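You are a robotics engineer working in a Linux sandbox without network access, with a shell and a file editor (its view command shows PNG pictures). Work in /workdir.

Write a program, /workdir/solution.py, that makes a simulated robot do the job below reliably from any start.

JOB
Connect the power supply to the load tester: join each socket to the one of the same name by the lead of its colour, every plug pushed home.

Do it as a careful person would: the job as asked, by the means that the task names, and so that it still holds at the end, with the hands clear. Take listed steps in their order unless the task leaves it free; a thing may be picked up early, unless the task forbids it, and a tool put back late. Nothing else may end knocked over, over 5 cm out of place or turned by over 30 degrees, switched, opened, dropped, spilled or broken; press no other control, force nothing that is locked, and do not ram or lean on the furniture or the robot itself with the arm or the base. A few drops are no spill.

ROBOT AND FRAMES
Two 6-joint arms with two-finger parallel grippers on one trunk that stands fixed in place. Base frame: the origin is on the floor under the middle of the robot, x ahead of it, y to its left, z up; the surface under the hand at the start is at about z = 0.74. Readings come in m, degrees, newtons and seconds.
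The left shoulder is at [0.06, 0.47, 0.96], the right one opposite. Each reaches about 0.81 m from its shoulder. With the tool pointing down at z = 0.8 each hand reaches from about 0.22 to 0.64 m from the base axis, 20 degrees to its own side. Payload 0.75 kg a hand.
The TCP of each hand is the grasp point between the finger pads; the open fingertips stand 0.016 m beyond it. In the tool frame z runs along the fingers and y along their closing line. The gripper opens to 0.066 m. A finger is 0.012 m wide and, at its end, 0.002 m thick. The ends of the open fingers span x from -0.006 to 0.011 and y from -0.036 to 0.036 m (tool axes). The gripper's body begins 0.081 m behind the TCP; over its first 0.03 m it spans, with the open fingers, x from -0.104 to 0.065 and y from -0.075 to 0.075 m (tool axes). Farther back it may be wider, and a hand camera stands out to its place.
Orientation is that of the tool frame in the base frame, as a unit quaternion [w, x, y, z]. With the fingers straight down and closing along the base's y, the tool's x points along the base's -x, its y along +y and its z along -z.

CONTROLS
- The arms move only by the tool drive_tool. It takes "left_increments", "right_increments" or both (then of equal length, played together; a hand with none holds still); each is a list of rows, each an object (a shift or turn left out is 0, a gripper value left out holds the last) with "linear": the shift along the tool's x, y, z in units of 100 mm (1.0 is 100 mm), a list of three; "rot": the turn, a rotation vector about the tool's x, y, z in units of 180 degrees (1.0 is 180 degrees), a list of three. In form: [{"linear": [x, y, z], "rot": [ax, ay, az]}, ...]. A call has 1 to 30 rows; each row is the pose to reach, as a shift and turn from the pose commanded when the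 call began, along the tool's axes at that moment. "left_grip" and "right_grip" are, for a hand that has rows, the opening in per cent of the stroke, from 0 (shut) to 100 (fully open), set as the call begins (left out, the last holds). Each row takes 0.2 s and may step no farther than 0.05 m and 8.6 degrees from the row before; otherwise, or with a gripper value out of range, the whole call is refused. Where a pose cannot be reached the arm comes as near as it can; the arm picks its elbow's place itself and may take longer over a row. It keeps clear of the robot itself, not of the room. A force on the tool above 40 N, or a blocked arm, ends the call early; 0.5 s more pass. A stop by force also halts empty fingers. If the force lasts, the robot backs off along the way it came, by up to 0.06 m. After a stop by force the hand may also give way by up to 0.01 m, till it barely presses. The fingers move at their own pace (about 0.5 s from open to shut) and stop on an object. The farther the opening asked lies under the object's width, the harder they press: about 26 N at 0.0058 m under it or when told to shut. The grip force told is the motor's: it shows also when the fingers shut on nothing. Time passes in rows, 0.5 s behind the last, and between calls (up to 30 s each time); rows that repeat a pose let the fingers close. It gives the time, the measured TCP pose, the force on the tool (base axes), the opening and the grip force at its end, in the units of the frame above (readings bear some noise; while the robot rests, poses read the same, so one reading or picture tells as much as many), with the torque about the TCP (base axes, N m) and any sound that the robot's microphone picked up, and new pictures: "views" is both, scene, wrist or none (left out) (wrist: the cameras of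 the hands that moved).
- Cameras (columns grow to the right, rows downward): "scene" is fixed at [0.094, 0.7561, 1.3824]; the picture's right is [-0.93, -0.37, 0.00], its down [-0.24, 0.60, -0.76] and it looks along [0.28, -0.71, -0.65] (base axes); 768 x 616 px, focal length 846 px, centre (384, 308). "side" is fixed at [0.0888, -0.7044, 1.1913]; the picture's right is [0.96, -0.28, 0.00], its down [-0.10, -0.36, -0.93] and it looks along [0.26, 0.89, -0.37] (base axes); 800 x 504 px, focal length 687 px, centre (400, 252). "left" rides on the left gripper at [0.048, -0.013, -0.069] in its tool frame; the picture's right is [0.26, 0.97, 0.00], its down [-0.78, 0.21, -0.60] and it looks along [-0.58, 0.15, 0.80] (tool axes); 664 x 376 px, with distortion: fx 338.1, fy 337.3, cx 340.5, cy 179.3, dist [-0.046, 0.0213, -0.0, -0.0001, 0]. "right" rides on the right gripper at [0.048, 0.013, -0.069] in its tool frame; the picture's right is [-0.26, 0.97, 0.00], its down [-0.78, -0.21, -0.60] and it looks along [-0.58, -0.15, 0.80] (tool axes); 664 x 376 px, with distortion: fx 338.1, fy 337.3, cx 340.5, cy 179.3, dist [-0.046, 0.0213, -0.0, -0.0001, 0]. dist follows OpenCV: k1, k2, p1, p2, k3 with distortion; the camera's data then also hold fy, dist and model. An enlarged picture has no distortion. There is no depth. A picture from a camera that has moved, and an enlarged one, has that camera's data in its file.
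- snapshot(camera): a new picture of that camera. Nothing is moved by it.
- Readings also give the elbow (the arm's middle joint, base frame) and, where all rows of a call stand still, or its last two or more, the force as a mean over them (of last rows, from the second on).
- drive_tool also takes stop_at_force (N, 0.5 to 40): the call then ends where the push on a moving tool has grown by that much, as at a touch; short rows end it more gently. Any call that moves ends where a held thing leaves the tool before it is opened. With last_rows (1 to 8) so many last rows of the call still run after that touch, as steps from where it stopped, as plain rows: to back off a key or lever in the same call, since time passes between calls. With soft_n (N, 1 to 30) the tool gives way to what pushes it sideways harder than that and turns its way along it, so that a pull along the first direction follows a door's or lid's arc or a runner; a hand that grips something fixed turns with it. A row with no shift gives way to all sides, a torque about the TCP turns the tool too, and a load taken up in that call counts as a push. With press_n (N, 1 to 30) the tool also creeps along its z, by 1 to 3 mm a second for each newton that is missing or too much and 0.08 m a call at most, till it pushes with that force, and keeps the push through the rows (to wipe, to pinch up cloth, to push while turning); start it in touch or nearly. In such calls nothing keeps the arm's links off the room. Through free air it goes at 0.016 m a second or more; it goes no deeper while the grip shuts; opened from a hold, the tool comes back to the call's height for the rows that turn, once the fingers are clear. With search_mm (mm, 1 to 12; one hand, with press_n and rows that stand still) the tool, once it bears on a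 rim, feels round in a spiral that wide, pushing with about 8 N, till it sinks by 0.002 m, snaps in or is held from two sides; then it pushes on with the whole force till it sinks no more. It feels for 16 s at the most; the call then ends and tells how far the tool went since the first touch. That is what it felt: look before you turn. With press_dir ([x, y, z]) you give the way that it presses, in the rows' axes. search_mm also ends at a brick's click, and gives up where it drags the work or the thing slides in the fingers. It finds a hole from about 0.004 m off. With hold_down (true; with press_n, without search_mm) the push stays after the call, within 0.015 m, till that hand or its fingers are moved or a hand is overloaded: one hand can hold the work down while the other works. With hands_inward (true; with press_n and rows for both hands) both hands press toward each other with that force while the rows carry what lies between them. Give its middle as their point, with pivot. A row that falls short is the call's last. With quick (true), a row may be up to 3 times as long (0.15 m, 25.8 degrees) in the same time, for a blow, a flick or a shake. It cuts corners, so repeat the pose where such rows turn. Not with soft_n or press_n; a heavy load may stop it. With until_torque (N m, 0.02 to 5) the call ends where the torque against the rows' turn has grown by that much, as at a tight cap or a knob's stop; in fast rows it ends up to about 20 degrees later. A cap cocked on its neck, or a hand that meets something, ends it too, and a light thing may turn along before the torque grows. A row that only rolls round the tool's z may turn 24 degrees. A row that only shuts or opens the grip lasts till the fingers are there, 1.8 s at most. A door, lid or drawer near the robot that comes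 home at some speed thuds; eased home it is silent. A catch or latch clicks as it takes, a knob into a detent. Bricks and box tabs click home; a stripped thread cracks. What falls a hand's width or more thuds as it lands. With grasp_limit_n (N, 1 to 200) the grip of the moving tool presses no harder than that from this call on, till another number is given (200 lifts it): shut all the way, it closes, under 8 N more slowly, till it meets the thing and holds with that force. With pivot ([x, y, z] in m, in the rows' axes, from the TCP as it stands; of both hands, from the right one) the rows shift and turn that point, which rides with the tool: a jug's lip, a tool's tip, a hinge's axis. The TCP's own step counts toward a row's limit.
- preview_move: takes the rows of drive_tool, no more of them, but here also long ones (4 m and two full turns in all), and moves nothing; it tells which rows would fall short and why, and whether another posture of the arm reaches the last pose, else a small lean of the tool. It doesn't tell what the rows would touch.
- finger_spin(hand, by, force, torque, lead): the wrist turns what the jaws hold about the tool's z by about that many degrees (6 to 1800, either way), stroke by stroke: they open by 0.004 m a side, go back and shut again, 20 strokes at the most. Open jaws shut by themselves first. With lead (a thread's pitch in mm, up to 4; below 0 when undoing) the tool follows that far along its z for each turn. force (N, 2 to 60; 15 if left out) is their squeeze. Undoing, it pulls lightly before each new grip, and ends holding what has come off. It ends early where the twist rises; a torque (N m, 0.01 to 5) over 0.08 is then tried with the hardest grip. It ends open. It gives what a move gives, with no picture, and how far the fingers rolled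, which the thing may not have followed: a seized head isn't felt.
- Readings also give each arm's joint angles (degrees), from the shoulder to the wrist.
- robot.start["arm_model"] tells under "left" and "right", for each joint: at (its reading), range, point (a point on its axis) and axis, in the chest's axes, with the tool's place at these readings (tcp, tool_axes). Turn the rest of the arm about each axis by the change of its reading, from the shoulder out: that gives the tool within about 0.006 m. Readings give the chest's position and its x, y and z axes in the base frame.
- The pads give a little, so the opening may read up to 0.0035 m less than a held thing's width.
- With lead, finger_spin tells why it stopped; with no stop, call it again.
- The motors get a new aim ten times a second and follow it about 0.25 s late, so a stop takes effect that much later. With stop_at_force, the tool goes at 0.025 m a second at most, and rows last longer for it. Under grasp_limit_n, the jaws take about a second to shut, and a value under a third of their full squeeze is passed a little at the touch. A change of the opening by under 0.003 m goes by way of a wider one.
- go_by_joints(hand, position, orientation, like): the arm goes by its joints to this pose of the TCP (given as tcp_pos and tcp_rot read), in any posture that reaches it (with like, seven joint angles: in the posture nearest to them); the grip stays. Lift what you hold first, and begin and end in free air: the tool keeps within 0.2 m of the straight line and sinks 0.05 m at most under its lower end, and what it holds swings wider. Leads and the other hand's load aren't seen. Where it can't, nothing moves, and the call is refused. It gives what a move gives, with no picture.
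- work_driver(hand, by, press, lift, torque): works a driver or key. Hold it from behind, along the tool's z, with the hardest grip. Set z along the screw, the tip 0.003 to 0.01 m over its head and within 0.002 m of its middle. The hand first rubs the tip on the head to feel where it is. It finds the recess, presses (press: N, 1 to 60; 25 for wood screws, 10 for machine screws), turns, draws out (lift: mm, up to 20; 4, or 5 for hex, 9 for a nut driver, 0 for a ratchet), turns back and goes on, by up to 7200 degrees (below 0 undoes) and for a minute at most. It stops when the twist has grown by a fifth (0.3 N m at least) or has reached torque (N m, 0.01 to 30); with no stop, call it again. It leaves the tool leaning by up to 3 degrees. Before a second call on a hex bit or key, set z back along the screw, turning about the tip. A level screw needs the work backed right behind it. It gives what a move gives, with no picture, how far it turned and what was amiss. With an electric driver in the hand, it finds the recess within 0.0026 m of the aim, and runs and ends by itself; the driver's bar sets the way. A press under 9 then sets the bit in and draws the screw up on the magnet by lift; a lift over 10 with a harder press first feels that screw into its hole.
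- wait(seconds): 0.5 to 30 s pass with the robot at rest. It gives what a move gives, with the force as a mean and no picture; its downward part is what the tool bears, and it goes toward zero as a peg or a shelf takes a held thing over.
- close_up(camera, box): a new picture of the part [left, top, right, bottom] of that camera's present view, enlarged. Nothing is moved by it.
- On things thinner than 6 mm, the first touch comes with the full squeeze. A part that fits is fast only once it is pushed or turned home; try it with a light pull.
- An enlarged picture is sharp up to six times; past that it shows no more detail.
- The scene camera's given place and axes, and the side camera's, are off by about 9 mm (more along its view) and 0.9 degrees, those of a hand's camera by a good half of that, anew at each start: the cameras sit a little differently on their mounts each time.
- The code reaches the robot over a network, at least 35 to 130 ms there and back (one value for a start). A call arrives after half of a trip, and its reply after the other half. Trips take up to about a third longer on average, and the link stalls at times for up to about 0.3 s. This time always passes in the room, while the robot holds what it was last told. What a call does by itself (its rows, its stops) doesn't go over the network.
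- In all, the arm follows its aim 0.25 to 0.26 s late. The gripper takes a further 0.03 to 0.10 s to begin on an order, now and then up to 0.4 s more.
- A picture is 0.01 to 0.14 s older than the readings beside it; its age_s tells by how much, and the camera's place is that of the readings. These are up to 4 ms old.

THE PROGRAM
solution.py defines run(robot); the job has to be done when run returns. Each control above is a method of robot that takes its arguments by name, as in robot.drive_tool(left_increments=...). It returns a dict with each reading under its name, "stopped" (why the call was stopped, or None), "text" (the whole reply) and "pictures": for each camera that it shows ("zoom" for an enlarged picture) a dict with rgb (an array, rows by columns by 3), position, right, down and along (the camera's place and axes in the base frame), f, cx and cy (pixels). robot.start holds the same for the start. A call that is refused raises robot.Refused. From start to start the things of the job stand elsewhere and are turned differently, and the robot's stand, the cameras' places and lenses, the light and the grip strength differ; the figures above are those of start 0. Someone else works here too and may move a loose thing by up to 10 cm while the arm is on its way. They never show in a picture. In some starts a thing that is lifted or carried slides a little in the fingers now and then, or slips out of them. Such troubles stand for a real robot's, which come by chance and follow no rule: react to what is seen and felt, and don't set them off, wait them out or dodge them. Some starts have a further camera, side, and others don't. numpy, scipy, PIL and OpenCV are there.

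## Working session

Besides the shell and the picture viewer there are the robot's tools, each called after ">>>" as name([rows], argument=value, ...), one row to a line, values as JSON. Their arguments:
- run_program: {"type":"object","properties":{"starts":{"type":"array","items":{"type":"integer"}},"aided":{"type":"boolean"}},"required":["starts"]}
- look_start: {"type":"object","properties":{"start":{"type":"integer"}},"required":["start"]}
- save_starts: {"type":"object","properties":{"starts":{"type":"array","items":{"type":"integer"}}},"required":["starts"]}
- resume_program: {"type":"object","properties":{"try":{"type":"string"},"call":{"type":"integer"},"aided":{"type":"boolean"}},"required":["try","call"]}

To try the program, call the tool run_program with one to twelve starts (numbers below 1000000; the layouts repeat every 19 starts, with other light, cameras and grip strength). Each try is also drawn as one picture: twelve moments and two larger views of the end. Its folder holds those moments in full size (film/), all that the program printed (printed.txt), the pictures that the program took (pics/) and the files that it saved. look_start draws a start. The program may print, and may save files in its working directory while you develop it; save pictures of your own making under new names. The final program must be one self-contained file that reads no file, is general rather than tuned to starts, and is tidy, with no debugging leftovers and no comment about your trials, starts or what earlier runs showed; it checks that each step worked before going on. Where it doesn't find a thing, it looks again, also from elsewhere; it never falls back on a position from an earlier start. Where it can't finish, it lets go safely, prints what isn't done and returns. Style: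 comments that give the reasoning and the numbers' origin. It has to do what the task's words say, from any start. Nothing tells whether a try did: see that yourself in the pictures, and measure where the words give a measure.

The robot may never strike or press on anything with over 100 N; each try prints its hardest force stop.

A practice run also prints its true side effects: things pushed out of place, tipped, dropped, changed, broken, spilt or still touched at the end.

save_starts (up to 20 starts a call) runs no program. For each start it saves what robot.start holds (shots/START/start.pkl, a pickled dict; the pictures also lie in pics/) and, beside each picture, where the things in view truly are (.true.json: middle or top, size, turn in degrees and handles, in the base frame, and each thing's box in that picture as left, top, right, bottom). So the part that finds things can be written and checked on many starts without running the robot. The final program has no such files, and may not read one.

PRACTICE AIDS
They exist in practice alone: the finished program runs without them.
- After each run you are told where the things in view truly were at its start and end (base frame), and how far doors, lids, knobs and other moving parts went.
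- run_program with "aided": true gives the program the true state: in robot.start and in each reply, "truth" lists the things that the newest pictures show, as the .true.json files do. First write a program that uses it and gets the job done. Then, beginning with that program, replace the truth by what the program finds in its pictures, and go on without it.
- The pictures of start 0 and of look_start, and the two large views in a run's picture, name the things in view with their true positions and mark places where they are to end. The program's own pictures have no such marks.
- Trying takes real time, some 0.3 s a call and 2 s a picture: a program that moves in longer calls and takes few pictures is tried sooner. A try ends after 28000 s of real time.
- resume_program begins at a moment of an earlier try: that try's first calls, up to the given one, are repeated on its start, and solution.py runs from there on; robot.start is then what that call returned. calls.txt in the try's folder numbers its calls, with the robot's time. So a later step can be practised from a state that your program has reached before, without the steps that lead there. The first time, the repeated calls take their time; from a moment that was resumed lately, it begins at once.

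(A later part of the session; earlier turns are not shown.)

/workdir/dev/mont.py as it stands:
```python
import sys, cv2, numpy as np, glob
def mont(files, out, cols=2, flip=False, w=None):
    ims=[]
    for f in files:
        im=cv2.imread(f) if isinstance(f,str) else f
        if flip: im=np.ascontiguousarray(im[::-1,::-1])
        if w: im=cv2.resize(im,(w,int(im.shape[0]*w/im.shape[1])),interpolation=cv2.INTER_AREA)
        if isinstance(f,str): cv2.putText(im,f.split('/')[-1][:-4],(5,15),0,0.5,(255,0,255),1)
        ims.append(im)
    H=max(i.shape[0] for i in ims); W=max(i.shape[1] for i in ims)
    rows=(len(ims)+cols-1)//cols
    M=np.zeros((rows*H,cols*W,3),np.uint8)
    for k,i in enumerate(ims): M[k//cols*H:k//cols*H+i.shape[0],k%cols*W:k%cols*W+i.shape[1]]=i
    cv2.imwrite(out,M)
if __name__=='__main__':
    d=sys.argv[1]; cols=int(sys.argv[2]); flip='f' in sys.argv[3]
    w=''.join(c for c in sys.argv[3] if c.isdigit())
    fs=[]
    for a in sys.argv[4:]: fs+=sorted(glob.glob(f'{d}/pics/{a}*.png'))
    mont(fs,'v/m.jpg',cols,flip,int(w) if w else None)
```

```bash
cd /workdir/dev; ls -la; wc -l p*.py rec.py lib.py; cat build.sh; cat p1.py p2.py
```

```text
total 208
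drwxr-xr-x 2 agent agent  4096 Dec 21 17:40 .
drwxr-xr-x 9 agent agent  4096 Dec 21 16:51 ..
-rw-r--r-- 1 agent agent  2118 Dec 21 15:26 base.py
-rwxr-xr-x 1 agent agent   226 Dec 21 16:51 build.sh
-rw-r--r-- 1 agent agent  1305 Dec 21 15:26 e1.py
-rw-r--r-- 1 agent agent  2933 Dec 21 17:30 e10.py
-rw-r--r-- 1 agent agent  1703 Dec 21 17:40 e11.py
-rw-r--r-- 1 agent agent  2148 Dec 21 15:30 e2.py
-rw-r--r-- 1 agent agent  2046 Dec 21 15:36 e3.py
-rw-r--r-- 1 agent agent  2241 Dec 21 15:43 e4.py
-rw-r--r-- 1 agent agent  1753 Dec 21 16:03 e5.py
-rw-r--r-- 1 agent agent  3099 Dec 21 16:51 e6.py
-rw-r--r-- 1 agent agent  2032 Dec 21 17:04 e7.py
-rw-r--r-- 1 agent agent  1571 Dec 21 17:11 e8.py
-rw-r--r-- 1 agent agent   443 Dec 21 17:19 e9.py
-rw-r--r-- 1 agent agent  1687 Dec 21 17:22 lib.py
-rw-r--r-- 1 agent agent   981 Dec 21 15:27 mont.py
-rw-r--r-- 1 agent agent 11477 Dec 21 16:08 old_p2.py
-rw-r--r-- 1 agent agent  3455 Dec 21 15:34 old_panelfit.py
-rw-r--r-- 1 agent agent  4422 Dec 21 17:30 p1.py
-rw-r--r-- 1 agent agent 17028 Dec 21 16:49 p2.py
-rw-r--r-- 1 agent agent  3755 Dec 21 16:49 p3.py
-rw-r--r-- 1 agent agent 15507 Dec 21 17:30 p4.py
-rw-r--r-- 1 agent agent  8656 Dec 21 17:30 p5.py
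-rw-r--r-- 1 agent agent  2538 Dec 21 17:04 rec.py
-rw-r--r-- 1 agent agent  1891 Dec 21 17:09 replay.py
-rw-r--r-- 1 agent agent   811 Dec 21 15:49 t1.py
-rw-r--r-- 1 agent agent  1424 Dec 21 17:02 t10.py
-rw-r--r-- 1 agent agent   735 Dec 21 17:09 t11.py
-rw-r--r-- 1 agent agent  1362 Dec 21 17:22 t12.py
-rw-r--r-- 1 agent agent   554 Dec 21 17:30 t13.py
-rw-r--r-- 1 agent agent  1270 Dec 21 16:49 t2.py
-rw-r--r-- 1 agent agent  1451 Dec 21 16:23 t3.py
-rw-r--r-- 1 agent agent   554 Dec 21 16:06 t4.py
-rw-r--r-- 1 agent agent   495 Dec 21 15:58 t5.py
-rw-r--r-- 1 agent agent  3087 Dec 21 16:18 t6.py
-rw-r--r-- 1 agent agent  1053 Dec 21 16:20 t7.py
-rw-r--r-- 1 agent agent  3148 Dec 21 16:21 t8.py
-rw-r--r-- 1 agent agent   654 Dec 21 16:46 t9.py
-rw-r--r-- 1 agent agent  1980 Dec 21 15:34 vis0.py
  136 p1.py
  339 p2.py
   69 p3.py
  304 p4.py
  152 p5.py
   72 rec.py
   28 lib.py
 1100 total
#!/bin/bash
# build.sh [experiment]: the parts, an experiment's run() if given, and the recorder
cd /workdir; cat dev/p[0-9]*.py ${1:+dev/$1.py} dev/rec.py > solution.py; python3 -m py_compile solution.py && wc -l solution.py
import itertools

import cv2
import numpy as np
from scipy import ndimage
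from scipy.optimize import least_squares
from scipy.spatial import ConvexHull, cKDTree
from scipy.spatial.transform import Rotation

MM = 0.001
DEG = np.pi / 180
HANDS = ('left', 'right')
UP = np.array([0.0, 0.0, 1.0])


# ---------------------------------------------------------------- poses
# A pose is a 4 x 4 matrix. A step is six numbers, a shift and a rotation
# vector, in the pose's own axes.

def pose(position=(0, 0, 0), rotation=np.eye(3)):
    T = np.eye(4)
    T[:3, :3], T[:3, 3] = rotation, position
    return T


def turn(vector):
    return cv2.Rodrigues(np.asarray(vector, float))[0]


def turned(yaw=0.0, pitch=0.0, roll=0.0):
    return turn((0, 0, yaw)) @ turn((0, pitch, 0)) @ turn((roll, 0, 0))


def inverse(T):
    return pose(-T[:3, :3].T @ T[:3, 3], T[:3, :3].T)


def stepped(T, step):
    return T @ pose(step[:3], turn(step[3:]))


def step_to(A, B):
    D = inverse(A) @ B
    return np.r_[D[:3, 3], Rotation.from_matrix(D[:3, :3]).as_rotvec()]


def between(A, B, share):
    return stepped(A, share * step_to(A, B))


def shifted(T, shift):
    return pose(shift) @ T


def place(T, points):
    return np.asarray(points) @ T[:3, :3].T + T[:3, 3]


def heading(T):
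    return np.arctan2(T[1, 0], T[0, 0])


def wrap(angle):
    return (angle + np.pi) % (2 * np.pi) - np.pi


def norm(v):
    return np.linalg.norm(v, axis=-1)


def unit(v):
    return v / np.maximum(norm(v), 1e-12)[..., None]


def carried(T):
    """The matrix that turns a step of T's parent frame into the same step in T's axes."""
    R = T[:3, :3].T
    return np.block([[R, -R @ np.cross(np.eye(3), T[:3, 3])], [np.zeros((3, 3)), R]])


def tool_axes(lean):
    """Fingers closing along y and pointing down, leaning their tips towards +x."""
    return turned(pitch=-lean) @ np.diag([-1.0, 1.0, -1.0])


class Chain:
    """One arm's kinematics, from the model that the robot gives at the start."""

    def __init__(self, model, chest):
        real = [k for k, axis in enumerate(model['axis']) if np.any(axis)]
        self.real = real
        self.limits = np.array(model['range'])[real] * DEG
        self.axes = unit(np.array(model['axis'], float)[real])
        self.points = np.array(model['point'])[real] + chest
        axes = Rotation.from_matrix(np.array(model['tool_axes']).T).as_matrix()
        self.tool = pose(np.array(model['tcp']) + chest, axes)
        # Turn every joint back to its zero, where the arm stands upright.
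        back = -np.array(model['at'])[real] * DEG
        self.tool, (self.axes, self.points) = self.forward(back), self.hinges(back)
        self.shoulder, elbow, wrist = self.points[[1, 2, 4]]
        self.upper, self.fore = norm(elbow - self.shoulder), norm(wrist - elbow)
        self.crank = np.arctan2(*(elbow - self.shoulder)[[0, 2]])
        self.wrist = place(inverse(self.tool), wrist)

    def links(self, q):
        frames, T = [], np.eye(4)
        for axis, point, angle in zip(self.axes, self.points, q):
            R = turn(axis * angle)
            T = T @ pose(point - R @ point, R)
            frames.append(T)
        return np.array(frames)

    def hinges(self, q):
        """Each joint's axis and a point on it."""
        frames = self.links(q)
        axes, points = (np.einsum('kij,kj->ki', frames[:, :3, :3], v) for v in (self.axes, self.points))
        return axes, points + frames[:, :3, 3]

    def forward(self, q):
        return self.links(q)[-1] @ self.tool

    def joints(self, T):
        """The elbow-up joint angles for a tool pose, or None if it is too far."""
        w = place(T, self.wrist) - self.shoulder
        out, far = np.hypot(w[0], w[1]), norm(w)
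        cosine = (self.upper ** 2 + far ** 2 - self.fore ** 2) / (2 * self.upper * far)
        if abs(cosine) > 1:
            return None
        upper = np.arctan2(out, w[2]) - np.arccos(cosine)
        fore = np.arctan2(out - self.upper * np.sin(upper), w[2] - self.upper * np.cos(upper))
        swing = np.arctan2(w[1], w[0])
        M = turned(swing, fore).T @ T[:3, :3] @ self.tool[:3, :3].T
        spin = np.sign(self.axes[:, 2])
        return np.array([swing * spin[0], upper - self.crank, fore - upper + self.crank,
                         np.arctan2(M[1, 2], M[0, 2]) * spin[3], np.arccos(np.clip(M[2, 2], -1, 1)),
                         np.arctan2(M[2, 1], -M[2, 0]) * spin[5]])


# ---------------------------------------------------------------- the things
# Sizes in mm, measured in close-up pictures of the parts.

COLOURS = ('orange', 'blue', 'red', 'yellow', 'green')
DARK = len(COLOURS)  # the fingers' "colour"
# Hue and how far it may stray, in degrees. Overexposed yellow drifts to 60.
HUES = {'red': (1, 11), 'orange': (24, 9), 'yellow': (49, 14), 'green': (132, 20), 'blue': (220, 16)}
# A box's frame: on the table under the middle of its panel, x into the box.
BOXES = {'supply': (140, 150, 86), 'tester': (110, 260, 58)}  # depth, width, height
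SOCKETS = {
    'supply': {'orange': (46.7, 26.0), 'blue': (-6.0, 26.0), 'red': (-52.6, 26.0),
               'yellow': (14.3, 62.2), 'green': (-30.3, 62.2)},
    'tester': {'orange': (98.8, 27.0), 'yellow': (42.2, 27.0), 'blue': (-6.4, 27.0),
               'green': (-52.9, 27.0), 'red': (-103.5, 27.0)}}
WIDTH = {'orange': 42.4, 'blue': 17.2, 'red': 25.6, 'yellow': 21.4, 'green': 13.0}
NOSE_HEIGHT = {c: 6.0 if c == 'red' else 9.6 for c in COLOURS}
FRAME_HEIGHT = {c: 16.7 if c == 'red' else 20.4 for c in COLOURS}
FRAME_RIM = 6.6
P = dict(front=12.9, back=-12.9, r=1.2, bw=1.6, bh=5.0, tail=-21.0, tw=3.6, nose=22.6, nw=2.1, grow=-0.05, hh=6.45)
F = dict(x0=-1.5, x1=8.2, y0=0.05, t=2.6, zt=16.0, a=0.358, b=0.207, c=0.098, d=0.416)


def socket_at(box, colour):
    return np.array([0.0, *SOCKETS[box][colour]]) * MM


class Solid:
    """A convex body between two rectangles that stand across one axis. Each rectangle
    is given as its place on that axis and its ranges on the other two, in mm."""

    def __init__(self, axis, first, second):
        corners = [np.insert([u, v], axis, at) for at, us, vs in (first, second) for u in us for v in vs]
        self.corners = np.array(corners, float) * MM
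        # Corners are numbered in binary; a face is the four that agree in one bit.
        faces = [self.corners[[k for k in range(8) if (k >> bit & 1) == side]] for bit in range(3) for side in (0, 1)]
        normals = unit(np.array([np.cross(f[3] - f[0], f[2] - f[1]) for f in faces]))
        middles = np.mean(faces, 1)
        self.normals = normals * np.sign(((middles - self.corners.mean(0)) * normals).sum(1))[:, None]
        self.offsets = (self.normals * middles).sum(1)

    def outline(self, eye, pitch, trim, bevel=0.0):
        """Points on the silhouette as seen from `eye`: rows of place, direction, the way
        out and the edge's number. Corners are left out by `trim`."""
        facing, rows = self.normals @ eye > self.offsets, [np.zeros((0, 10))]
        for k, bit in itertools.product(range(8), range(3)):
            sides = [2 * b + (k >> b & 1) for b in range(3) if b != bit]
            if k >> bit & 1 or facing[sides[0]] == facing[sides[1]]:
                continue
            a, b = self.corners[[k, k | 1 << bit]]
            along, length = unit(b - a), norm(b - a) - 2 * trim * MM
            count = max(2, int(round(length / MM / pitch)))
            points = (a + b) / 2 + np.outer((np.arange(count) + 0.5) / count - 0.5, along) * length
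            ridge = self.normals[sides].sum(0)
            out = unit(np.cross(along, a - eye))
            out *= np.sign(out @ ridge)
            rows.append(np.c_[points + bevel * MM * (out - ridge), np.tile([*along, *out, 3 * k + bit], (count, 1))])
        return np.concatenate(rows)

    def entry(self, eye, points, grown=0.0):
        """Where the ray from `eye` through each point enters, as a share of the way to
        the point; infinite where it misses."""
        speed = (points - eye) @ self.normals.T
        share = (self.offsets + grown * MM - self.normals @ eye) / np.where(np.abs(speed) < 1e-12, 1e-12, speed)
        enter = np.where(speed < 0, share, 0).max(-1)
        return np.where(enter <= np.where(speed >= 0, share, np.inf).min(-1), enter, np.inf)


class Edges:
    """Points on a thing's edges, each with the edge's direction, the way out of the
    coloured patch, the edge's number and the patch's colour."""

    def __init__(self, rows):
        self.rows = rows
        self.points, self.along, self.out = rows[:, :3], rows[:, 3:6], rows[:, 6:9]
        self.segment, self.colour = rows[:, 9].astype(int), rows[:, 10].astype(int)

    def only(self, chosen):
        return Edges(self.rows[chosen])


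def tinted(rows, colour, first=0):
    return np.c_[rows[:, :9], rows[:, 9] + first, np.full(len(rows), colour)]


class Panel:
    """A box's panel. Its edges are those of the sockets' coloured frames."""
    depth = 2.5

    def __init__(self, box):
        rows = []
        for k, colour in enumerate(COLOURS):
            y, z = SOCKETS[box][colour]
            w, h = (WIDTH[colour] + FRAME_RIM) / 2, FRAME_HEIGHT[colour] / 2
            frame = Solid(0, *((x, (y - w, y + w), (z - h, z + h)) for x in (0, 1)))
            rows.append(tinted(frame.outline(socket_at(box, colour) - (1e3, 0, 0), 1.5, 2), k, 24 * k))
        self.frames = Edges(np.concatenate(rows))
        depth, width, height = BOXES[box]
        self.case = Solid(0, *((x, (-width / 2, width / 2), (0, height)) for x in (0, depth)))

    def edges(self, eye):
        return self.frames


class Plug:
    """A plug's shape, about its middle, with x along its nose: a cream nose, a coloured
    body with rounded edges, and a black boot that tapers to the cable."""
    depth = 1.5

    def __init__(self, colour):
        def section(x, half_width, half_height):
            return x, (-half_width, half_width), (-half_height, half_height)

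        self.colour, half, nose = COLOURS.index(colour), WIDTH[colour] / 2, NOSE_HEIGHT[colour] / 2
        self.body = Solid(0, section(P['back'], half + P['grow'], P['hh']), section(P['front'], half + P['grow'], P['hh']))
        self.nose = Solid(0, section(P['front'], half - P['nw'], nose), section(P['nose'], half - P['nw'], nose))
        self.boot = Solid(0, section(P['tail'], P['tw'], P['tw']), section(P['back'], half - P['bw'], P['bh']))
        self.stub = Solid(0, section(P['tail'] - 10, 2.5, 2.5), section(P['tail'], 2.5, 2.5))
        self.parts = (self.body, self.stub, self.boot, self.nose)

    def edges(self, eye):
        """Where the body's colour ends: its own silhouette, and the other parts' before it."""
        rows = self.body.outline(eye, 1.0, 1.5, P['r'])
        free = [part.entry(eye, rows[:, :3], 0.5) > 1 for part in (self.nose, self.boot)]
        found = [tinted(rows[free[0] & free[1]], self.colour)]
        for k, part in enumerate((self.nose, self.boot)):
            rows = part.outline(eye, 1.0, 1.0) * np.r_[np.ones(6), -np.ones(3), 1]
            behind = self.body.entry(eye, rows[:, :3] - 0.8 * MM * rows[:, 6:9])
            found.append(tinted(rows[(behind > 0.98) & (behind < np.inf)], self.colour, 24 * (k + 1)))
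        return Edges(np.concatenate(found))


class Fingers:
    """The two fingers at some opening, in the tool frame."""
    depth = 1.5

    def __init__(self, opening, length=30):
        def section(up, side):
            inner = opening / MM / 2 + F['y0']
            return (F['zt'] - up, (F['x0'] - F['a'] * up, F['x1'] + F['b'] * up),
                    (side * (inner + F['c'] * up), side * (inner + F['t'] + F['d'] * up)))

        self.top = (F['zt'] - length) * MM
        self.solids = [Solid(2, section(0, side), section(length, side)) for side in (-1, 1)]

    def edges(self, eye):
        rows = np.concatenate([tinted(solid.outline(eye, 1.0, 0.5), DARK, 24 * k)
                               for k, solid in enumerate(self.solids)])
        return Edges(rows[rows[:, 2] > self.top + 1e-5])


# ---------------------------------------------------------------- pictures

def colour_scores(rgb):
    """For each pixel and each of COLOURS, 0 to 1: how surely it has that colour. The last
    score is darkness, as a logarithm, so that its steps don't depend on the exposure."""
    hsv = cv2.cvtColor(np.float32(rgb) / 255, cv2.COLOR_RGB2HSV)
    vivid = np.clip((hsv[..., 1] - 0.24) / 0.16, 0, 1) * np.clip((hsv[..., 1] * hsv[..., 2] - 0.04) / 0.04, 0, 1)
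    scores = []
    for colour in COLOURS:
        hue, spread = HUES[colour]
        off = np.abs((hsv[..., 0] - hue + 180) % 360 - 180)
        scores.append(vivid * np.clip((spread - off) / 4 + 0.5, 0, 1))
    return np.stack(scores + [-np.log(np.clip(hsv[..., 2], 0.2, 0.6))], -1)


def sample(image, uv):
    uv = np.float32(uv)
    return cv2.remap(image, uv[..., 0], uv[..., 1], cv2.INTER_LINEAR, borderMode=cv2.BORDER_REPLICATE)


class View:
    """A picture with its camera's lens. `screens` lists what is known to block the sight:
    (solid, the camera's pose in that solid's frame, margin in mm)."""

    def __init__(self, picture):
        self.rgb = np.float32(picture['rgb'])
        self.size = np.array(self.rgb.shape[1::-1])
        self.f = np.array([picture['f'], picture.get('fy', picture['f'])])
        # The centre is given from the picture's corner; pixels are counted by their middles.
        self.centre = np.array([picture['cx'], picture['cy']]) - 0.5
        self.k1, self.k2 = picture.get('dist', (0, 0))[:2]
        axes = np.array([picture['right'], picture['down'], picture['along']]).T
        self.read = pose(picture['position'], Rotation.from_matrix(axes).as_matrix())
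        self.screens = []

    def project(self, X):
        xy = X[..., :2] / np.maximum(X[..., 2:], 1e-3)
        r2 = np.minimum((xy ** 2).sum(-1, keepdims=True), 3.0)
        return xy * (1 + self.k1 * r2 + self.k2 * r2 ** 2) * self.f + self.centre

    def rays(self, uv):
        bent = (np.asarray(uv, float) - self.centre) / self.f
        xy = bent
        for _ in range(4):
            r2 = (xy ** 2).sum(-1, keepdims=True)
            xy = bent / (1 + self.k1 * r2 + self.k2 * r2 ** 2)
        return unit(np.concatenate([xy, np.ones_like(xy[..., :1])], -1))

    def shows(self, X):
        """Which points, in the camera's axes, are in the picture and not hidden."""
        uv = self.project(X)
        seen = ((uv >= 3) & (uv <= self.size - 4)).all(-1) & (X[..., 2] > 0.01)
        for solid, camera, margin in self.screens:
            seen &= solid.entry(camera[:3, 3], place(camera, X), margin) >= 1
        return seen


def find_edges(view, uv, normal, colour, reach, depth):
    """Look along each normal, up to `reach` pixels, for the place where its colour ends.
    The colour is to fill `depth` pixels before it. Gives the offsets and their worth."""
    side = int(np.clip(depth, 2, 5))
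    steps = np.arange(-reach - side, reach + side + 1)
    scores = colour_scores(sample(view.rgb, uv[:, None] + steps[:, None] * normal[:, None]))
    total = np.cumsum(scores[np.arange(len(uv)), :, colour], 1)
    total = np.pad(total, ((0, 0), (1, 0)))
    fall = (2 * total[:, side:-side] - total[:, :-2 * side] - total[:, 2 * side:]) / side
    places = np.arange(fall.shape[1]) - reach - 0.5
    best = np.argmax(fall - 0.3 * (places / (reach + 1)) ** 2, 1)
    offset, worth = places[best], fall[np.arange(len(uv)), best]
    # Finer: where the pixels are half way between the colours on the two sides.
    half = min(side + 0.5, 3.0)
    steps = np.linspace(-half, half, 13)
    for _ in range(2):
        line = sample(view.rgb, uv[:, None] + (offset[:, None] + steps)[..., None] * normal[:, None])
        line = line - 0.7 * line.mean(-1, keepdims=True)
        inner, outer = line[:, :2].mean(1), line[:, -2:].mean(1)
        change = inner - outer
        share = np.einsum('nkc,nc->nk', line - outer[:, None], change) / ((change ** 2).sum(1)[:, None] + 1)
        share = np.clip(share, -0.2, 1.2)
        offset = offset + np.clip((share.mean(1) - 0.5) * 2 * half * 13 / 12, -1.5, 1.5)
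    return offset, np.clip((worth - 0.25) / 0.3, 0, 1) * np.clip(norm(change) / 12, 0, 1)


class Fit:
    """A thing's pose in a camera's axes, what the picture alone tells of it (the
    curvature and slope of its misfit for a step), and how many edge points were found."""

    def __init__(self, T, information, pull, found, expected):
        self.T, self.information, self.pull = T, information, pull
        self.found, self.expected, self.share = found, expected, found / max(expected, 1)


def fit_edges(view, thing, T, prior, spread, reaches=(4, 2, 1, 0.5)):
    """Move the pose T till the thing's edges lie on the picture's. `prior` is the pose
    believed beforehand and `spread` the covariance of a step from it. The search narrows
    through `reaches`, in mm."""
    stiffness = np.linalg.inv(spread)
    for reach in reaches:
        edges = thing.edges(inverse(T)[:3, 3])
        edges = edges.only(view.shows(place(T, edges.points)))
        points = edges.points
        if len(points) < 6:
            return Fit(T, np.zeros((6, 6)), np.zeros(6), 0, len(points))
        scale = view.f[0] * MM / place(T, points.mean(0))[2]
        pixels = int(np.clip(round(reach * scale), 2, 150))
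        uv, along, out = (view.project(place(T, points + 1e-4 * way)) for way in (0, edges.along, edges.out))
        normal = unit(along - uv)[:, ::-1] * (1, -1)
        normal *= np.where((normal * (out - uv)).sum(1) < 0, -1, 1)[:, None]
        offset, worth = find_edges(view, uv, normal, edges.colour, pixels, thing.depth * scale)
        target = uv + offset[:, None] * normal
        # The points of one edge share its error, so together they count as two or three.
        crowd = np.maximum(np.bincount(edges.segment)[edges.segment] / 2.5, 1)
        noise = np.hypot(0.2, 0.04 * scale)

        def misses(pose_):
            return ((view.project(place(pose_, points)) - target) * normal).sum(1)

        for narrowing in (0.7, 0.45, 0.3, 0.2):
            miss = misses(T)
            J = np.stack([(misses(stepped(T, d)) - miss) / 1e-5 for d in np.eye(6) * 1e-5], 1)
            band = max(pixels * narrowing, 2 * noise)
            weight = worth / (1 + (miss / band) ** 2) ** 2 / crowd / max(noise, band / 3) ** 2
            information = J.T @ (weight[:, None] * J)
            pull = J.T @ (weight * miss)
            step = -np.linalg.solve(information + stiffness, pull + stiffness @ step_to(prior, T))
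            T = stepped(T, step)
    hit = (worth > 0.3) & (np.abs(misses(T)) < max(0.9, 0.25 * scale))
    fit = Fit(T, information, pull + information @ step, int(hit.sum()), len(points))
    fit.edges, fit.hit, fit.target, fit.normal, fit.worth, fit.miss = edges, hit, target, normal, worth, misses(T) / scale  # dev
    return fit


def spread_of(shift, angle):
    return np.diag(np.r_[np.ones(3) * shift * MM, np.ones(3) * angle * DEG] ** 2)


def frame_blobs(view):
    """Hollow patches of colour, as (colour, ray to the middle, angular width)."""
    blobs, scores = [], colour_scores(view.rgb)
    for k, colour in enumerate(COLOURS):
        mask = np.uint8(scores[..., k] > 0.4)
        for contour in cv2.findContours(mask, cv2.RETR_EXTERNAL, cv2.CHAIN_APPROX_SIMPLE)[0]:
            hull = cv2.convexHull(contour)
            moments = cv2.moments(hull)
            if moments['m00'] < 40:
                continue
            middle = np.array([moments['m10'], moments['m01']]) / moments['m00']
            core = middle + 0.25 * (hull[:, 0] - middle)
            if sample(np.float32(mask), core[None]).mean() < 0.35:
                blobs.append((colour, view.rays(middle), max(cv2.minAreaRect(hull)[1]) / view.f[0]))
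    return blobs


def find_panel(view, camera, box, table):
    """Find a box by its pattern of frames, knowing only that it stands on the table and
    faces the robot. Gives its Fit, or None."""
    blobs, best, R = frame_blobs(view), None, camera[:3, :3].T
    tried = set()
    for pair in itertools.combinations(blobs, 2):
        if pair[0][0] == pair[1][0]:
            continue
        across = [np.eye(3) - np.outer(ray, ray) for _, ray, _ in pair]
        shift = -np.linalg.solve(sum(across) + 1e-9 * np.eye(3),
                                 sum(A @ R @ socket_at(box, b[0]) for A, b in zip(across, pair)))
        T = pose(shift, R)
        if shift[2] < 0.03 or abs((camera @ T)[2, 3] - table) > 0.06:
            continue
        matched = {}
        for k, (colour, ray, width) in enumerate(blobs):
            X = place(T, socket_at(box, colour))
            size = width * norm(X) / MM / (WIDTH[colour] + FRAME_RIM)
            if norm(X - ray * (X @ ray)) < 0.011 and 0.5 < size < 1.9:
                matched[colour] = k
        key = tuple(sorted(matched.values()))
        if len(matched) < 3 or key in tried:
            continue
        tried.add(key)

        def misses(step):
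            X = place(stepped(T, step), [socket_at(box, blobs[k][0]) for k in key])
            return np.r_[(unit(X) - [blobs[k][1] for k in key]).ravel() / 0.004, step[3:] / (4 * DEG)]

        near = stepped(T, least_squares(misses, np.zeros(6), loss='soft_l1', x_scale=0.01).x)
        fit = fit_edges(view, Panel(box), near, T, spread_of(40, 5))
        if fit.found > 70 and (best is None or fit.found > best.found):
            best = fit
    return best
```

```bash
cd /workdir/dev; cat p3.py p4.py
```

```text
def plug_patches(view, camera, colour, level):
    """Patches of a lead's colour that are thicker than its cable, each as the point where
    the ray through its middle meets that level. The cable's radius is 3 mm and the thinnest
    plug's half width 6.5 mm; the threshold lies between them."""
    mask = np.uint8(colour_scores(view.rgb)[..., COLOURS.index(colour)] > 0.45)
    mask = cv2.morphologyEx(mask, cv2.MORPH_CLOSE, np.ones((3, 3), np.uint8))
    radius = cv2.distanceTransform(mask, cv2.DIST_L2, 5) - 0.5
    rows, columns = np.nonzero(radius > 2)
    rays = view.rays(np.c_[columns, rows])
    far = (level - camera[2, 3]) / np.minimum(rays @ camera[2, :3], -1e-3)
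    thick = (radius[rows, columns] * far * rays[:, 2] ** 1.5 / view.f[0] > 4.4 * MM) & (far < 1.0)
    core = np.zeros_like(mask)
    core[rows[thick], columns[thick]] = 1
    labels = cv2.connectedComponents(core)[1][rows, columns]
    return [place(camera, (rays * far[:, None])[labels == k].mean(0)) for k in np.unique(labels[thick])]


class Patch:
    """The pixels about a place in a picture, to compare a plug's looks with."""

    def __init__(self, view, middle, colour):
        across = unit(np.cross(middle, (0, 1, 0)))
        grid = np.stack(np.meshgrid(*[np.arange(-33, 34, 1.75) * MM] * 2), -1).reshape(-1, 2)
        points = middle + grid @ [across, np.cross(unit(middle), across)]
        self.points = points[view.shows(points)]
        rgb = sample(view.rgb, view.project(np.r_[self.points, [middle]])[None])
        self.tint = colour_scores(rgb)[0, :-1, colour]
        self.light = rgb[0, :-1].max(-1)

    def likeness(self, plug, T):
        """0 to 1: body and cable coloured, nothing of that colour round them, the boot
        darker than the nose. Also the share of the body that has its colour."""
        back = inverse(T)
        points = place(back, self.points)
        entries = np.array([part.entry(back[:3, 3], points) for part in plug.parts])
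        label = np.where(entries.min(0) < np.inf, entries.argmin(0), 4)

        def mean(values, part, unseen):
            return (values[label == part].sum() + unseen) / ((label == part).sum() + 1)

        body = mean(self.tint, 0, 0)
        stray = self.tint[label >= 2].sum() / ((label == 0).sum() + 20)
        usual = mean(self.light, 0, 100)
        contrast = np.clip((mean(self.light, 3, 0.7 * usual) - mean(self.light, 2, 0.7 * usual)) / usual, -0.5, 0.5)
        return 0.5 * (body - stray) + 0.2 * mean(self.tint, 1, 0.5) + 0.6 * contrast, body


def find_plugs(view, camera, colour, table, wanted):
    """The plugs of that colour that lie on the table at places which `wanted` accepts.
    Gives their Fits, each with a `likeness`."""
    plug, fits, back = Plug(colour), [], inverse(camera)
    for point in plug_patches(view, camera, colour, table + 7.5 * MM):
        if not wanted(point) or not view.shows(place(back, point)):
            continue
        patch = Patch(view, place(back, point), plug.colour)
        guesses = [back @ pose(point - MM * UP, turned(yaw)) for yaw in np.arange(0, 360, 15) * DEG]
        guess = max(guesses, key=lambda T: patch.likeness(plug, T)[0])
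        # Flat on the table, or propped up by a cable: the latter has to show in the picture.
        flat, propped = (np.diag([8 * MM, 8 * MM, lift * MM, tilt * DEG, tilt * DEG, 25 * DEG]) ** 2
                         for lift, tilt in ((1.0, 1.5), (4.0, 12.0)))
        fit = fit_edges(view, plug, guess, guess, flat, (5, 3, 1.5, 0.7))
        other = fit_edges(view, plug, fit.T, guess, propped, (3, 2, 1.2, 0.7))
        if other.share > fit.share + 0.15:
            fit = other
        fit.likeness, fit.covered = patch.likeness(plug, fit.T)
        fits.append(fit)
    return fits


# ---------------------------------------------------------------- the arms

STROKE = 66 * MM
# N m per radian, measured by leaning each joint on a seated plug. The waist is so soft
# that a push commanded straight ahead would mostly go sideways.
STIFFNESS = np.array([75, 450, 400, 55, 115, 10])


def read_pose(reply, hand):
    w, *xyz = reply[hand + '_tcp_rot']
    return pose(reply[hand + '_tcp_pos'], Rotation.from_quat([*xyz, w]).as_matrix())


class Arm:
    """Where one hand truly is, and what to command to bring it somewhere.

    The joints read some degrees off and the camera sits some millimetres off; `errors` and
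    `mount` hold what the pictures have told of that. A joint also rests short of its command:
    by `sag`, and by `slack` against the way it last went. Both are learnt from each move."""

    def __init__(self, hand, start):
        self.hand = hand
        self.chain = Chain(start['arm_model'][hand], np.array(start['chest position']))
        self.errors = np.zeros(12)  # six joint offsets, and a step at the flange
        self.told = inverse(read_pose(start, hand)) @ View(start['pictures'][hand]).read
        self.mount, self.pictures = self.told, 1
        # First guesses, from a staircase of small commands; the shoulder carries the most.
        self.sag = np.array([0, 1.0, 0.4, 0, 0, 0]) * DEG
        self.slack = np.array([0.2, 0.75, 0.45, 0.2, 0.2, 0.15]) * DEG
        self.doubt = np.tile(np.diag([0.3 * DEG, 0.15 * DEG]) ** 2, (6, 1, 1))
        self.way = np.zeros(6)
        self.grip = None  # the pose of a held plug in the tool frame
        self.note(start)
        self.lose_command()

    def note(self, reply):
        self.read = read_pose(reply, self.hand)
        q = self.chain.joints(self.read)
        self.q = np.array(reply[self.hand + '_joint angles'])[self.chain.real] * DEG if q is None else q
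        self.opening = reply[self.hand + '_width']
        self.force = np.array(reply.get(self.hand + '_mean force', reply[self.hand + '_force']))

    def lose_command(self):
        """The robot has changed the command by itself: take it to be where the arm rests."""
        self.command, self.known = self.chain.forward(self.q - self.sag), False
        self.doubt[:, 0, 0] += self.slack ** 2

    def tool_at(self, q):
        return stepped(self.chain.forward(q + self.errors[:6]), self.errors[6:])

    @property
    def tool(self):
        return self.tool_at(self.q)

    def joints_for(self, T):
        q = self.chain.joints(T @ inverse(stepped(np.eye(4), self.errors[6:])))
        return None if q is None else q - self.errors[:6]

    def margin(self, T):
        """How far a pose keeps every joint from its end and the wrist from going straight.
        The robot itself stays about 4 degrees short of a joint's end."""
        q = self.joints_for(T)
        if q is None:
            return -1.0
        low, high = self.chain.limits.T
        return min(min((q - low).min(), (high - q).min()) - 4 * DEG, q[4] - 6 * DEG)

    def commands(self, poses, pushes=None):
        """The commands that lead the tool through these poses, each just beyond the slack,
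        and that make the fingertips push with these forces."""
        last, commands = self.q, []
        for T, push in zip(poses, np.zeros((len(poses), 3)) if pushes is None else pushes):
            q = self.joints_for(T)
            if q is None:
                raise Setback(f'the {self.hand} arm cannot reach')
            self.way = np.clip(self.way + (q - last) / (0.03 * DEG), -1, 1)
            axes, points = self.chain.hinges(q)
            strain = np.cross(axes, place(T, TIP) - points) @ push / STIFFNESS
            commands.append(self.chain.forward(q - self.sag + self.way * self.slack + strain))
            last = q
        return commands

    def learn(self, before):
        """A Kalman step for each joint's sag and slack. Rest places scatter by about 0.15
        degrees, more after a long move, and the sag changes with the posture."""
        asked = self.chain.joints(self.command)
        if asked is None:
            return
        surprise = self.q - asked - self.sag + self.way * self.slack
        print('J', self.hand[0], *np.r_[asked / DEG, self.q / DEG, before / DEG, self.way].round(3), file=LOG)  # dev
        for j, moved in enumerate(np.abs(self.q - before)):
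            doubt = self.doubt[j] + np.diag([0.04 * DEG + 0.01 * moved, 0.02 * DEG]) ** 2
            h = np.array([1, -self.way[j]])
            gain = doubt @ h / (h @ doubt @ h + ((0.1 if j < 3 else 0.3) * DEG + 0.01 * moved) ** 2)
            self.sag[j] += gain[0] * surprise[j]
            self.slack[j] = np.clip(self.slack[j] + gain[1] * surprise[j], 0, 2 * DEG)
            self.doubt[j] = doubt - np.outer(gain, h @ doubt)

    def view(self, picture):
        """A picture of this hand's camera, with the joint angles at which it was taken."""
        view = View(picture)
        self.pictures += 1
        self.told = between(self.told, inverse(self.read) @ view.read, 1 / self.pictures)
        q = self.chain.joints(view.read @ inverse(self.told))
        view.arm, view.q, view.opening = self, self.q if q is None else q, self.opening
        view.screens = self.screens(1.0)
        return view

    def screens(self, margin):
        return [(solid, self.mount, margin) for solid in Fingers(self.opening, 75).solids]

    def camera(self, view):
        return self.tool_at(view.q) @ self.mount

    def levers(self, q, T):
        """How the pose T, as seen from the hand, steps with each of the arm's errors."""
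        axes, points = self.chain.hinges(q + self.errors[:6])
        joints = carried(T) @ np.c_[np.cross(points, axes), axes].T
        return -np.c_[joints, carried(inverse(self.tool_at(q)) @ T)]


class Setback(Exception):
    """A step didn't work out; the job goes on from a fresh look."""


class Rig:
    """Moves the arms through true poses."""

    def __init__(self, robot):
        self.robot = robot
        self.left, self.right = self.arms = [Arm(hand, robot.start) for hand in HANDS]
        self.reply = robot.start

    def note(self, reply):
        self.reply = reply
        for arm in self.arms:
            arm.note(reply)

    def sync(self, arm):
        """Rows count from the commanded pose, which a move by the joints sets outright."""
        if arm.known:
            return
        x, y, z, w = Rotation.from_matrix(arm.command[:3, :3]).as_quat()
        try:
            self.note(self.robot.go_by_joints(hand=arm.hand, position=arm.command[:3, 3].tolist(), orientation=[w, x, y, z]))
            arm.known = not self.reply['stopped']
        except self.robot.Refused:
            pass

    def drive(self, routes, pace=30, hold=0, openings=None, look=False, touching=False, **options):
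        """Take the arms through their lists of poses together, `pace` mm a row. Gives the
        arms' new Views if asked to look. `touching` says that something may hold an arm back."""
        rows = {arm: [arm.tool] for arm in routes}
        for leg in range(max(map(len, routes.values()))):
            ends = {arm: (rows[arm][-1], route[min(leg, len(route) - 1)]) for arm, route in routes.items()}
            steps = [step_to(*pair) for pair in ends.values()]
            # A row may turn by 8.6 degrees; 6 leave room for taking up the slack.
            count = max(max(norm(s[:3]) / MM / pace, norm(s[3:]) / DEG / min(6, pace / 2)) for s in steps)
            count = max(1, int(np.ceil(count)))
            for arm, pair in ends.items():
                rows[arm] += [between(*pair, k / count) for k in range(1, count + 1)]
        commands = {arm: arm.commands(poses[1:] + poses[-1:] * hold) for arm, poses in rows.items()}
        before = {arm: arm.q for arm in routes}
        if self.send(commands, openings, look, **options) and not touching:
            for arm in routes:
                arm.learn(before[arm])
        return self.views(routes) if look else None

    def send(self, commands, openings=None, look=False, **options):
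        """Send commanded poses, 30 rows a call. Tells whether all were played."""
        total = len(next(iter(commands.values())))
        for first in range(0, total, 30):
            for arm, poses in commands.items():
                steps = [step_to(arm.command, T) for T in poses[first:first + 30]]
                options[arm.hand + '_increments'] = [
                    {'linear': (s[:3] * 10).tolist(), 'rot': (s[3:] / np.pi).tolist()} for s in steps]
                if openings and arm in openings:
                    options[arm.hand + '_grip'] = float(np.clip(100 * openings[arm] / STROKE, 0, 100))
            last = first + 30 >= total
            try:
                self.note(self.robot.drive_tool(views='wrist' if look and last else 'none', **options))
            except self.robot.Refused as refusal:
                raise Setback(f'a move was refused: {refusal}')
            short = any(str(value).startswith('row ') for value in self.reply.values() if isinstance(value, str))
            for arm, poses in commands.items():
                arm.command = poses[first:first + 30][-1]
                if self.reply['stopped'] or short or 'press_n' in options:
                    arm.lose_command()
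            if self.reply['stopped'] or short:
                print('cut short', self.reply['stopped'], [k for k, v in self.reply.items() if isinstance(v, str) and v.startswith('row ')])  # dev
                return False
        return True

    def views(self, arms):
        pictures = self.reply.get('pictures') or {}
        return {arm: arm.view(pictures.get(arm.hand) or self.robot.snapshot(camera=arm.hand)['pictures'][arm.hand])
                for arm in arms}

    def rest(self, arms, rows=1, openings=None, look=False, **options):
        """Hold the commands, to work the fingers or to take pictures of a still scene."""
        self.send({arm: [arm.command] * rows for arm in arms}, openings, look, **options)
        return self.views(arms) if look else None

    def settle(self, goals, tolerance, tries=4, at=(0, 0, 0.016)):
        """Correct till the tool's point `at` is within `tolerance` mm of where its goal has it."""
        for _ in range(tries):
            off = {arm: [T] for arm, T in goals.items() if norm(place(arm.tool, at) - place(T, at)) > tolerance * MM}
            if not off:
                break
            self.drive(off, pace=6, hold=1)


# ---------------------------------------------------------------- the bench

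# Play in the gears scatters each joint by about this much between pictures.
PLAY = np.array([0.04, 0.04, 0.04, 0.1, 0.1, 0.1]) * DEG
TABLE = 0.74


class Bench:
    """The boxes' poses and the arms' errors, adjusted together to all sightings of the panels."""

    def __init__(self, arms):
        self.arms, self.panels = arms, {box: Panel(box) for box in BOXES}
        self.boxes, self.sightings = {}, []

    def fit_fingers(self, arm, views):
        """The camera's true place on the hand, from the outlines of the open fingers."""
        prior, spread = inverse(arm.told), spread_of(6, 0.4)
        for view in views:
            view.screens = []
        fits = [fit_edges(view, Fingers(view.opening), prior, prior, spread, (12, 8, 5, 3, 1.5, 0.7)) for view in views]
        best = max(fits, key=lambda fit: fit.found).T
        fits = [fit_edges(view, Fingers(view.opening), best, prior, spread, (1.5, 0.7)) for view in views]
        fits = [fit for fit in fits if fit.share > 0.4]
        stiffness = np.linalg.inv(spread)
        pull = stiffness @ step_to(prior, best) + sum(f.pull + f.information @ step_to(f.T, best) for f in fits)
        arm.mount = inverse(stepped(best, -np.linalg.solve(stiffness + sum(f.information for f in fits), pull)))
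        for view in views:
            view.screens = arm.screens(1.0)
        print('mount', arm.hand, len(fits), step_to(arm.told, arm.mount) / U, file=LOG)  # dev
        return len(fits)

    def search(self, view):
        """Sight the panels by their patterns alone, as long as the arm's errors are unknown."""
        camera = view.arm.camera(view)
        for box in BOXES:
            fit = find_panel(view, camera, box, TABLE)
            if fit and fit.share > 0.45:
                self.boxes.setdefault(box, pose(place(camera, fit.T[:3, 3]) * (1, 1, 0) + TABLE * UP))
                self.sightings.append((view.arm, view.q, box, fit))

    def sight(self, view, box, reaches=(3, 1.5, 0.7)):
        """Fit a panel where it is expected. Gives its pose as the arm's model has to take it
        at this posture, and the Fit."""
        camera = view.arm.camera(view)
        levers = view.arm.levers(view.q, self.boxes[box])[:, :6]
        spread = levers @ np.diag((2 * PLAY) ** 2) @ levers.T + spread_of(0.5, 0.05)
        expected = inverse(camera) @ self.boxes[box]
        fit = fit_edges(view, self.panels[box], expected, expected, spread, reaches)
        if fit.found < 12 or fit.share < 0.35:
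            return self.boxes[box], fit
        self.sightings.append((view.arm, view.q, box, fit))
        return camera @ fit.T, fit

    def adjust(self):
        """Gauss-Newton over twelve errors an arm and a box's x, y, z and yaw."""
        # The wrist joints read degrees off, the big ones tenths; the boxes stand on the table.
        arm_spread = np.r_[np.array([0.3, 0.5, 0.5, 3, 3, 3]) * DEG, np.array([1.5, 1, 2.5]) * MM, np.full(3, 0.4 * DEG)]
        stiffness = 1 / np.r_[np.tile(arm_spread, 2), np.tile([1, 1, 0.7 * MM, 3 * DEG], 2)] ** 2
        for round_ in range(6):
            off = np.zeros(32)
            off[:24] = np.concatenate([arm.errors for arm in self.arms])
            for box, T in self.boxes.items():
                off[24 + 4 * list(BOXES).index(box):][:4] = 0, 0, T[2, 3] - TABLE, heading(T)
            curvature, slope = np.diag(stiffness), stiffness * off
            self.misfits = []  # dev
            for arm, q, box, fit in self.sightings:
                levers = arm.levers(q, self.boxes[box])
                J = np.zeros((6, 32))
                J[:, 12 * self.arms.index(arm):][:, :12] = levers
                J[[0, 1, 2, 5], 24 + 4 * list(BOXES).index(box) + np.arange(4)] = 1
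                play = levers[:, :6] @ np.diag(PLAY ** 2) @ levers[:, :6].T + spread_of(0.15, 0.05)
                soften = np.linalg.inv(np.eye(6) + fit.information @ play)
                step = step_to(fit.T, inverse(arm.tool_at(q) @ arm.mount) @ self.boxes[box])
                information, pull = soften @ fit.information, soften @ (fit.pull + fit.information @ step)
                misfit = step @ information @ step
                weight = 1 / (1 + misfit / (25 if round_ > 2 else 2500))
                self.misfits.append(misfit)  # dev
                curvature, slope = curvature + weight * J.T @ information @ J, slope + weight * J.T @ pull
            change = -np.linalg.solve(curvature, slope)
            for k, arm in enumerate(self.arms):
                arm.errors = arm.errors + change[12 * k:][:12]
            for box, T in self.boxes.items():
                x, y, z, yaw = change[24 + 4 * list(BOXES).index(box):][:4]
                self.boxes[box] = stepped(T, np.array([x, y, z, 0, 0, yaw]))

    def socket(self, box, colour):
        return self.boxes[box] @ pose(socket_at(box, colour))

    def screens(self, camera):
        return [(self.panels[box].case, inverse(T) @ camera, 0.0) for box, T in self.boxes.items()]
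```

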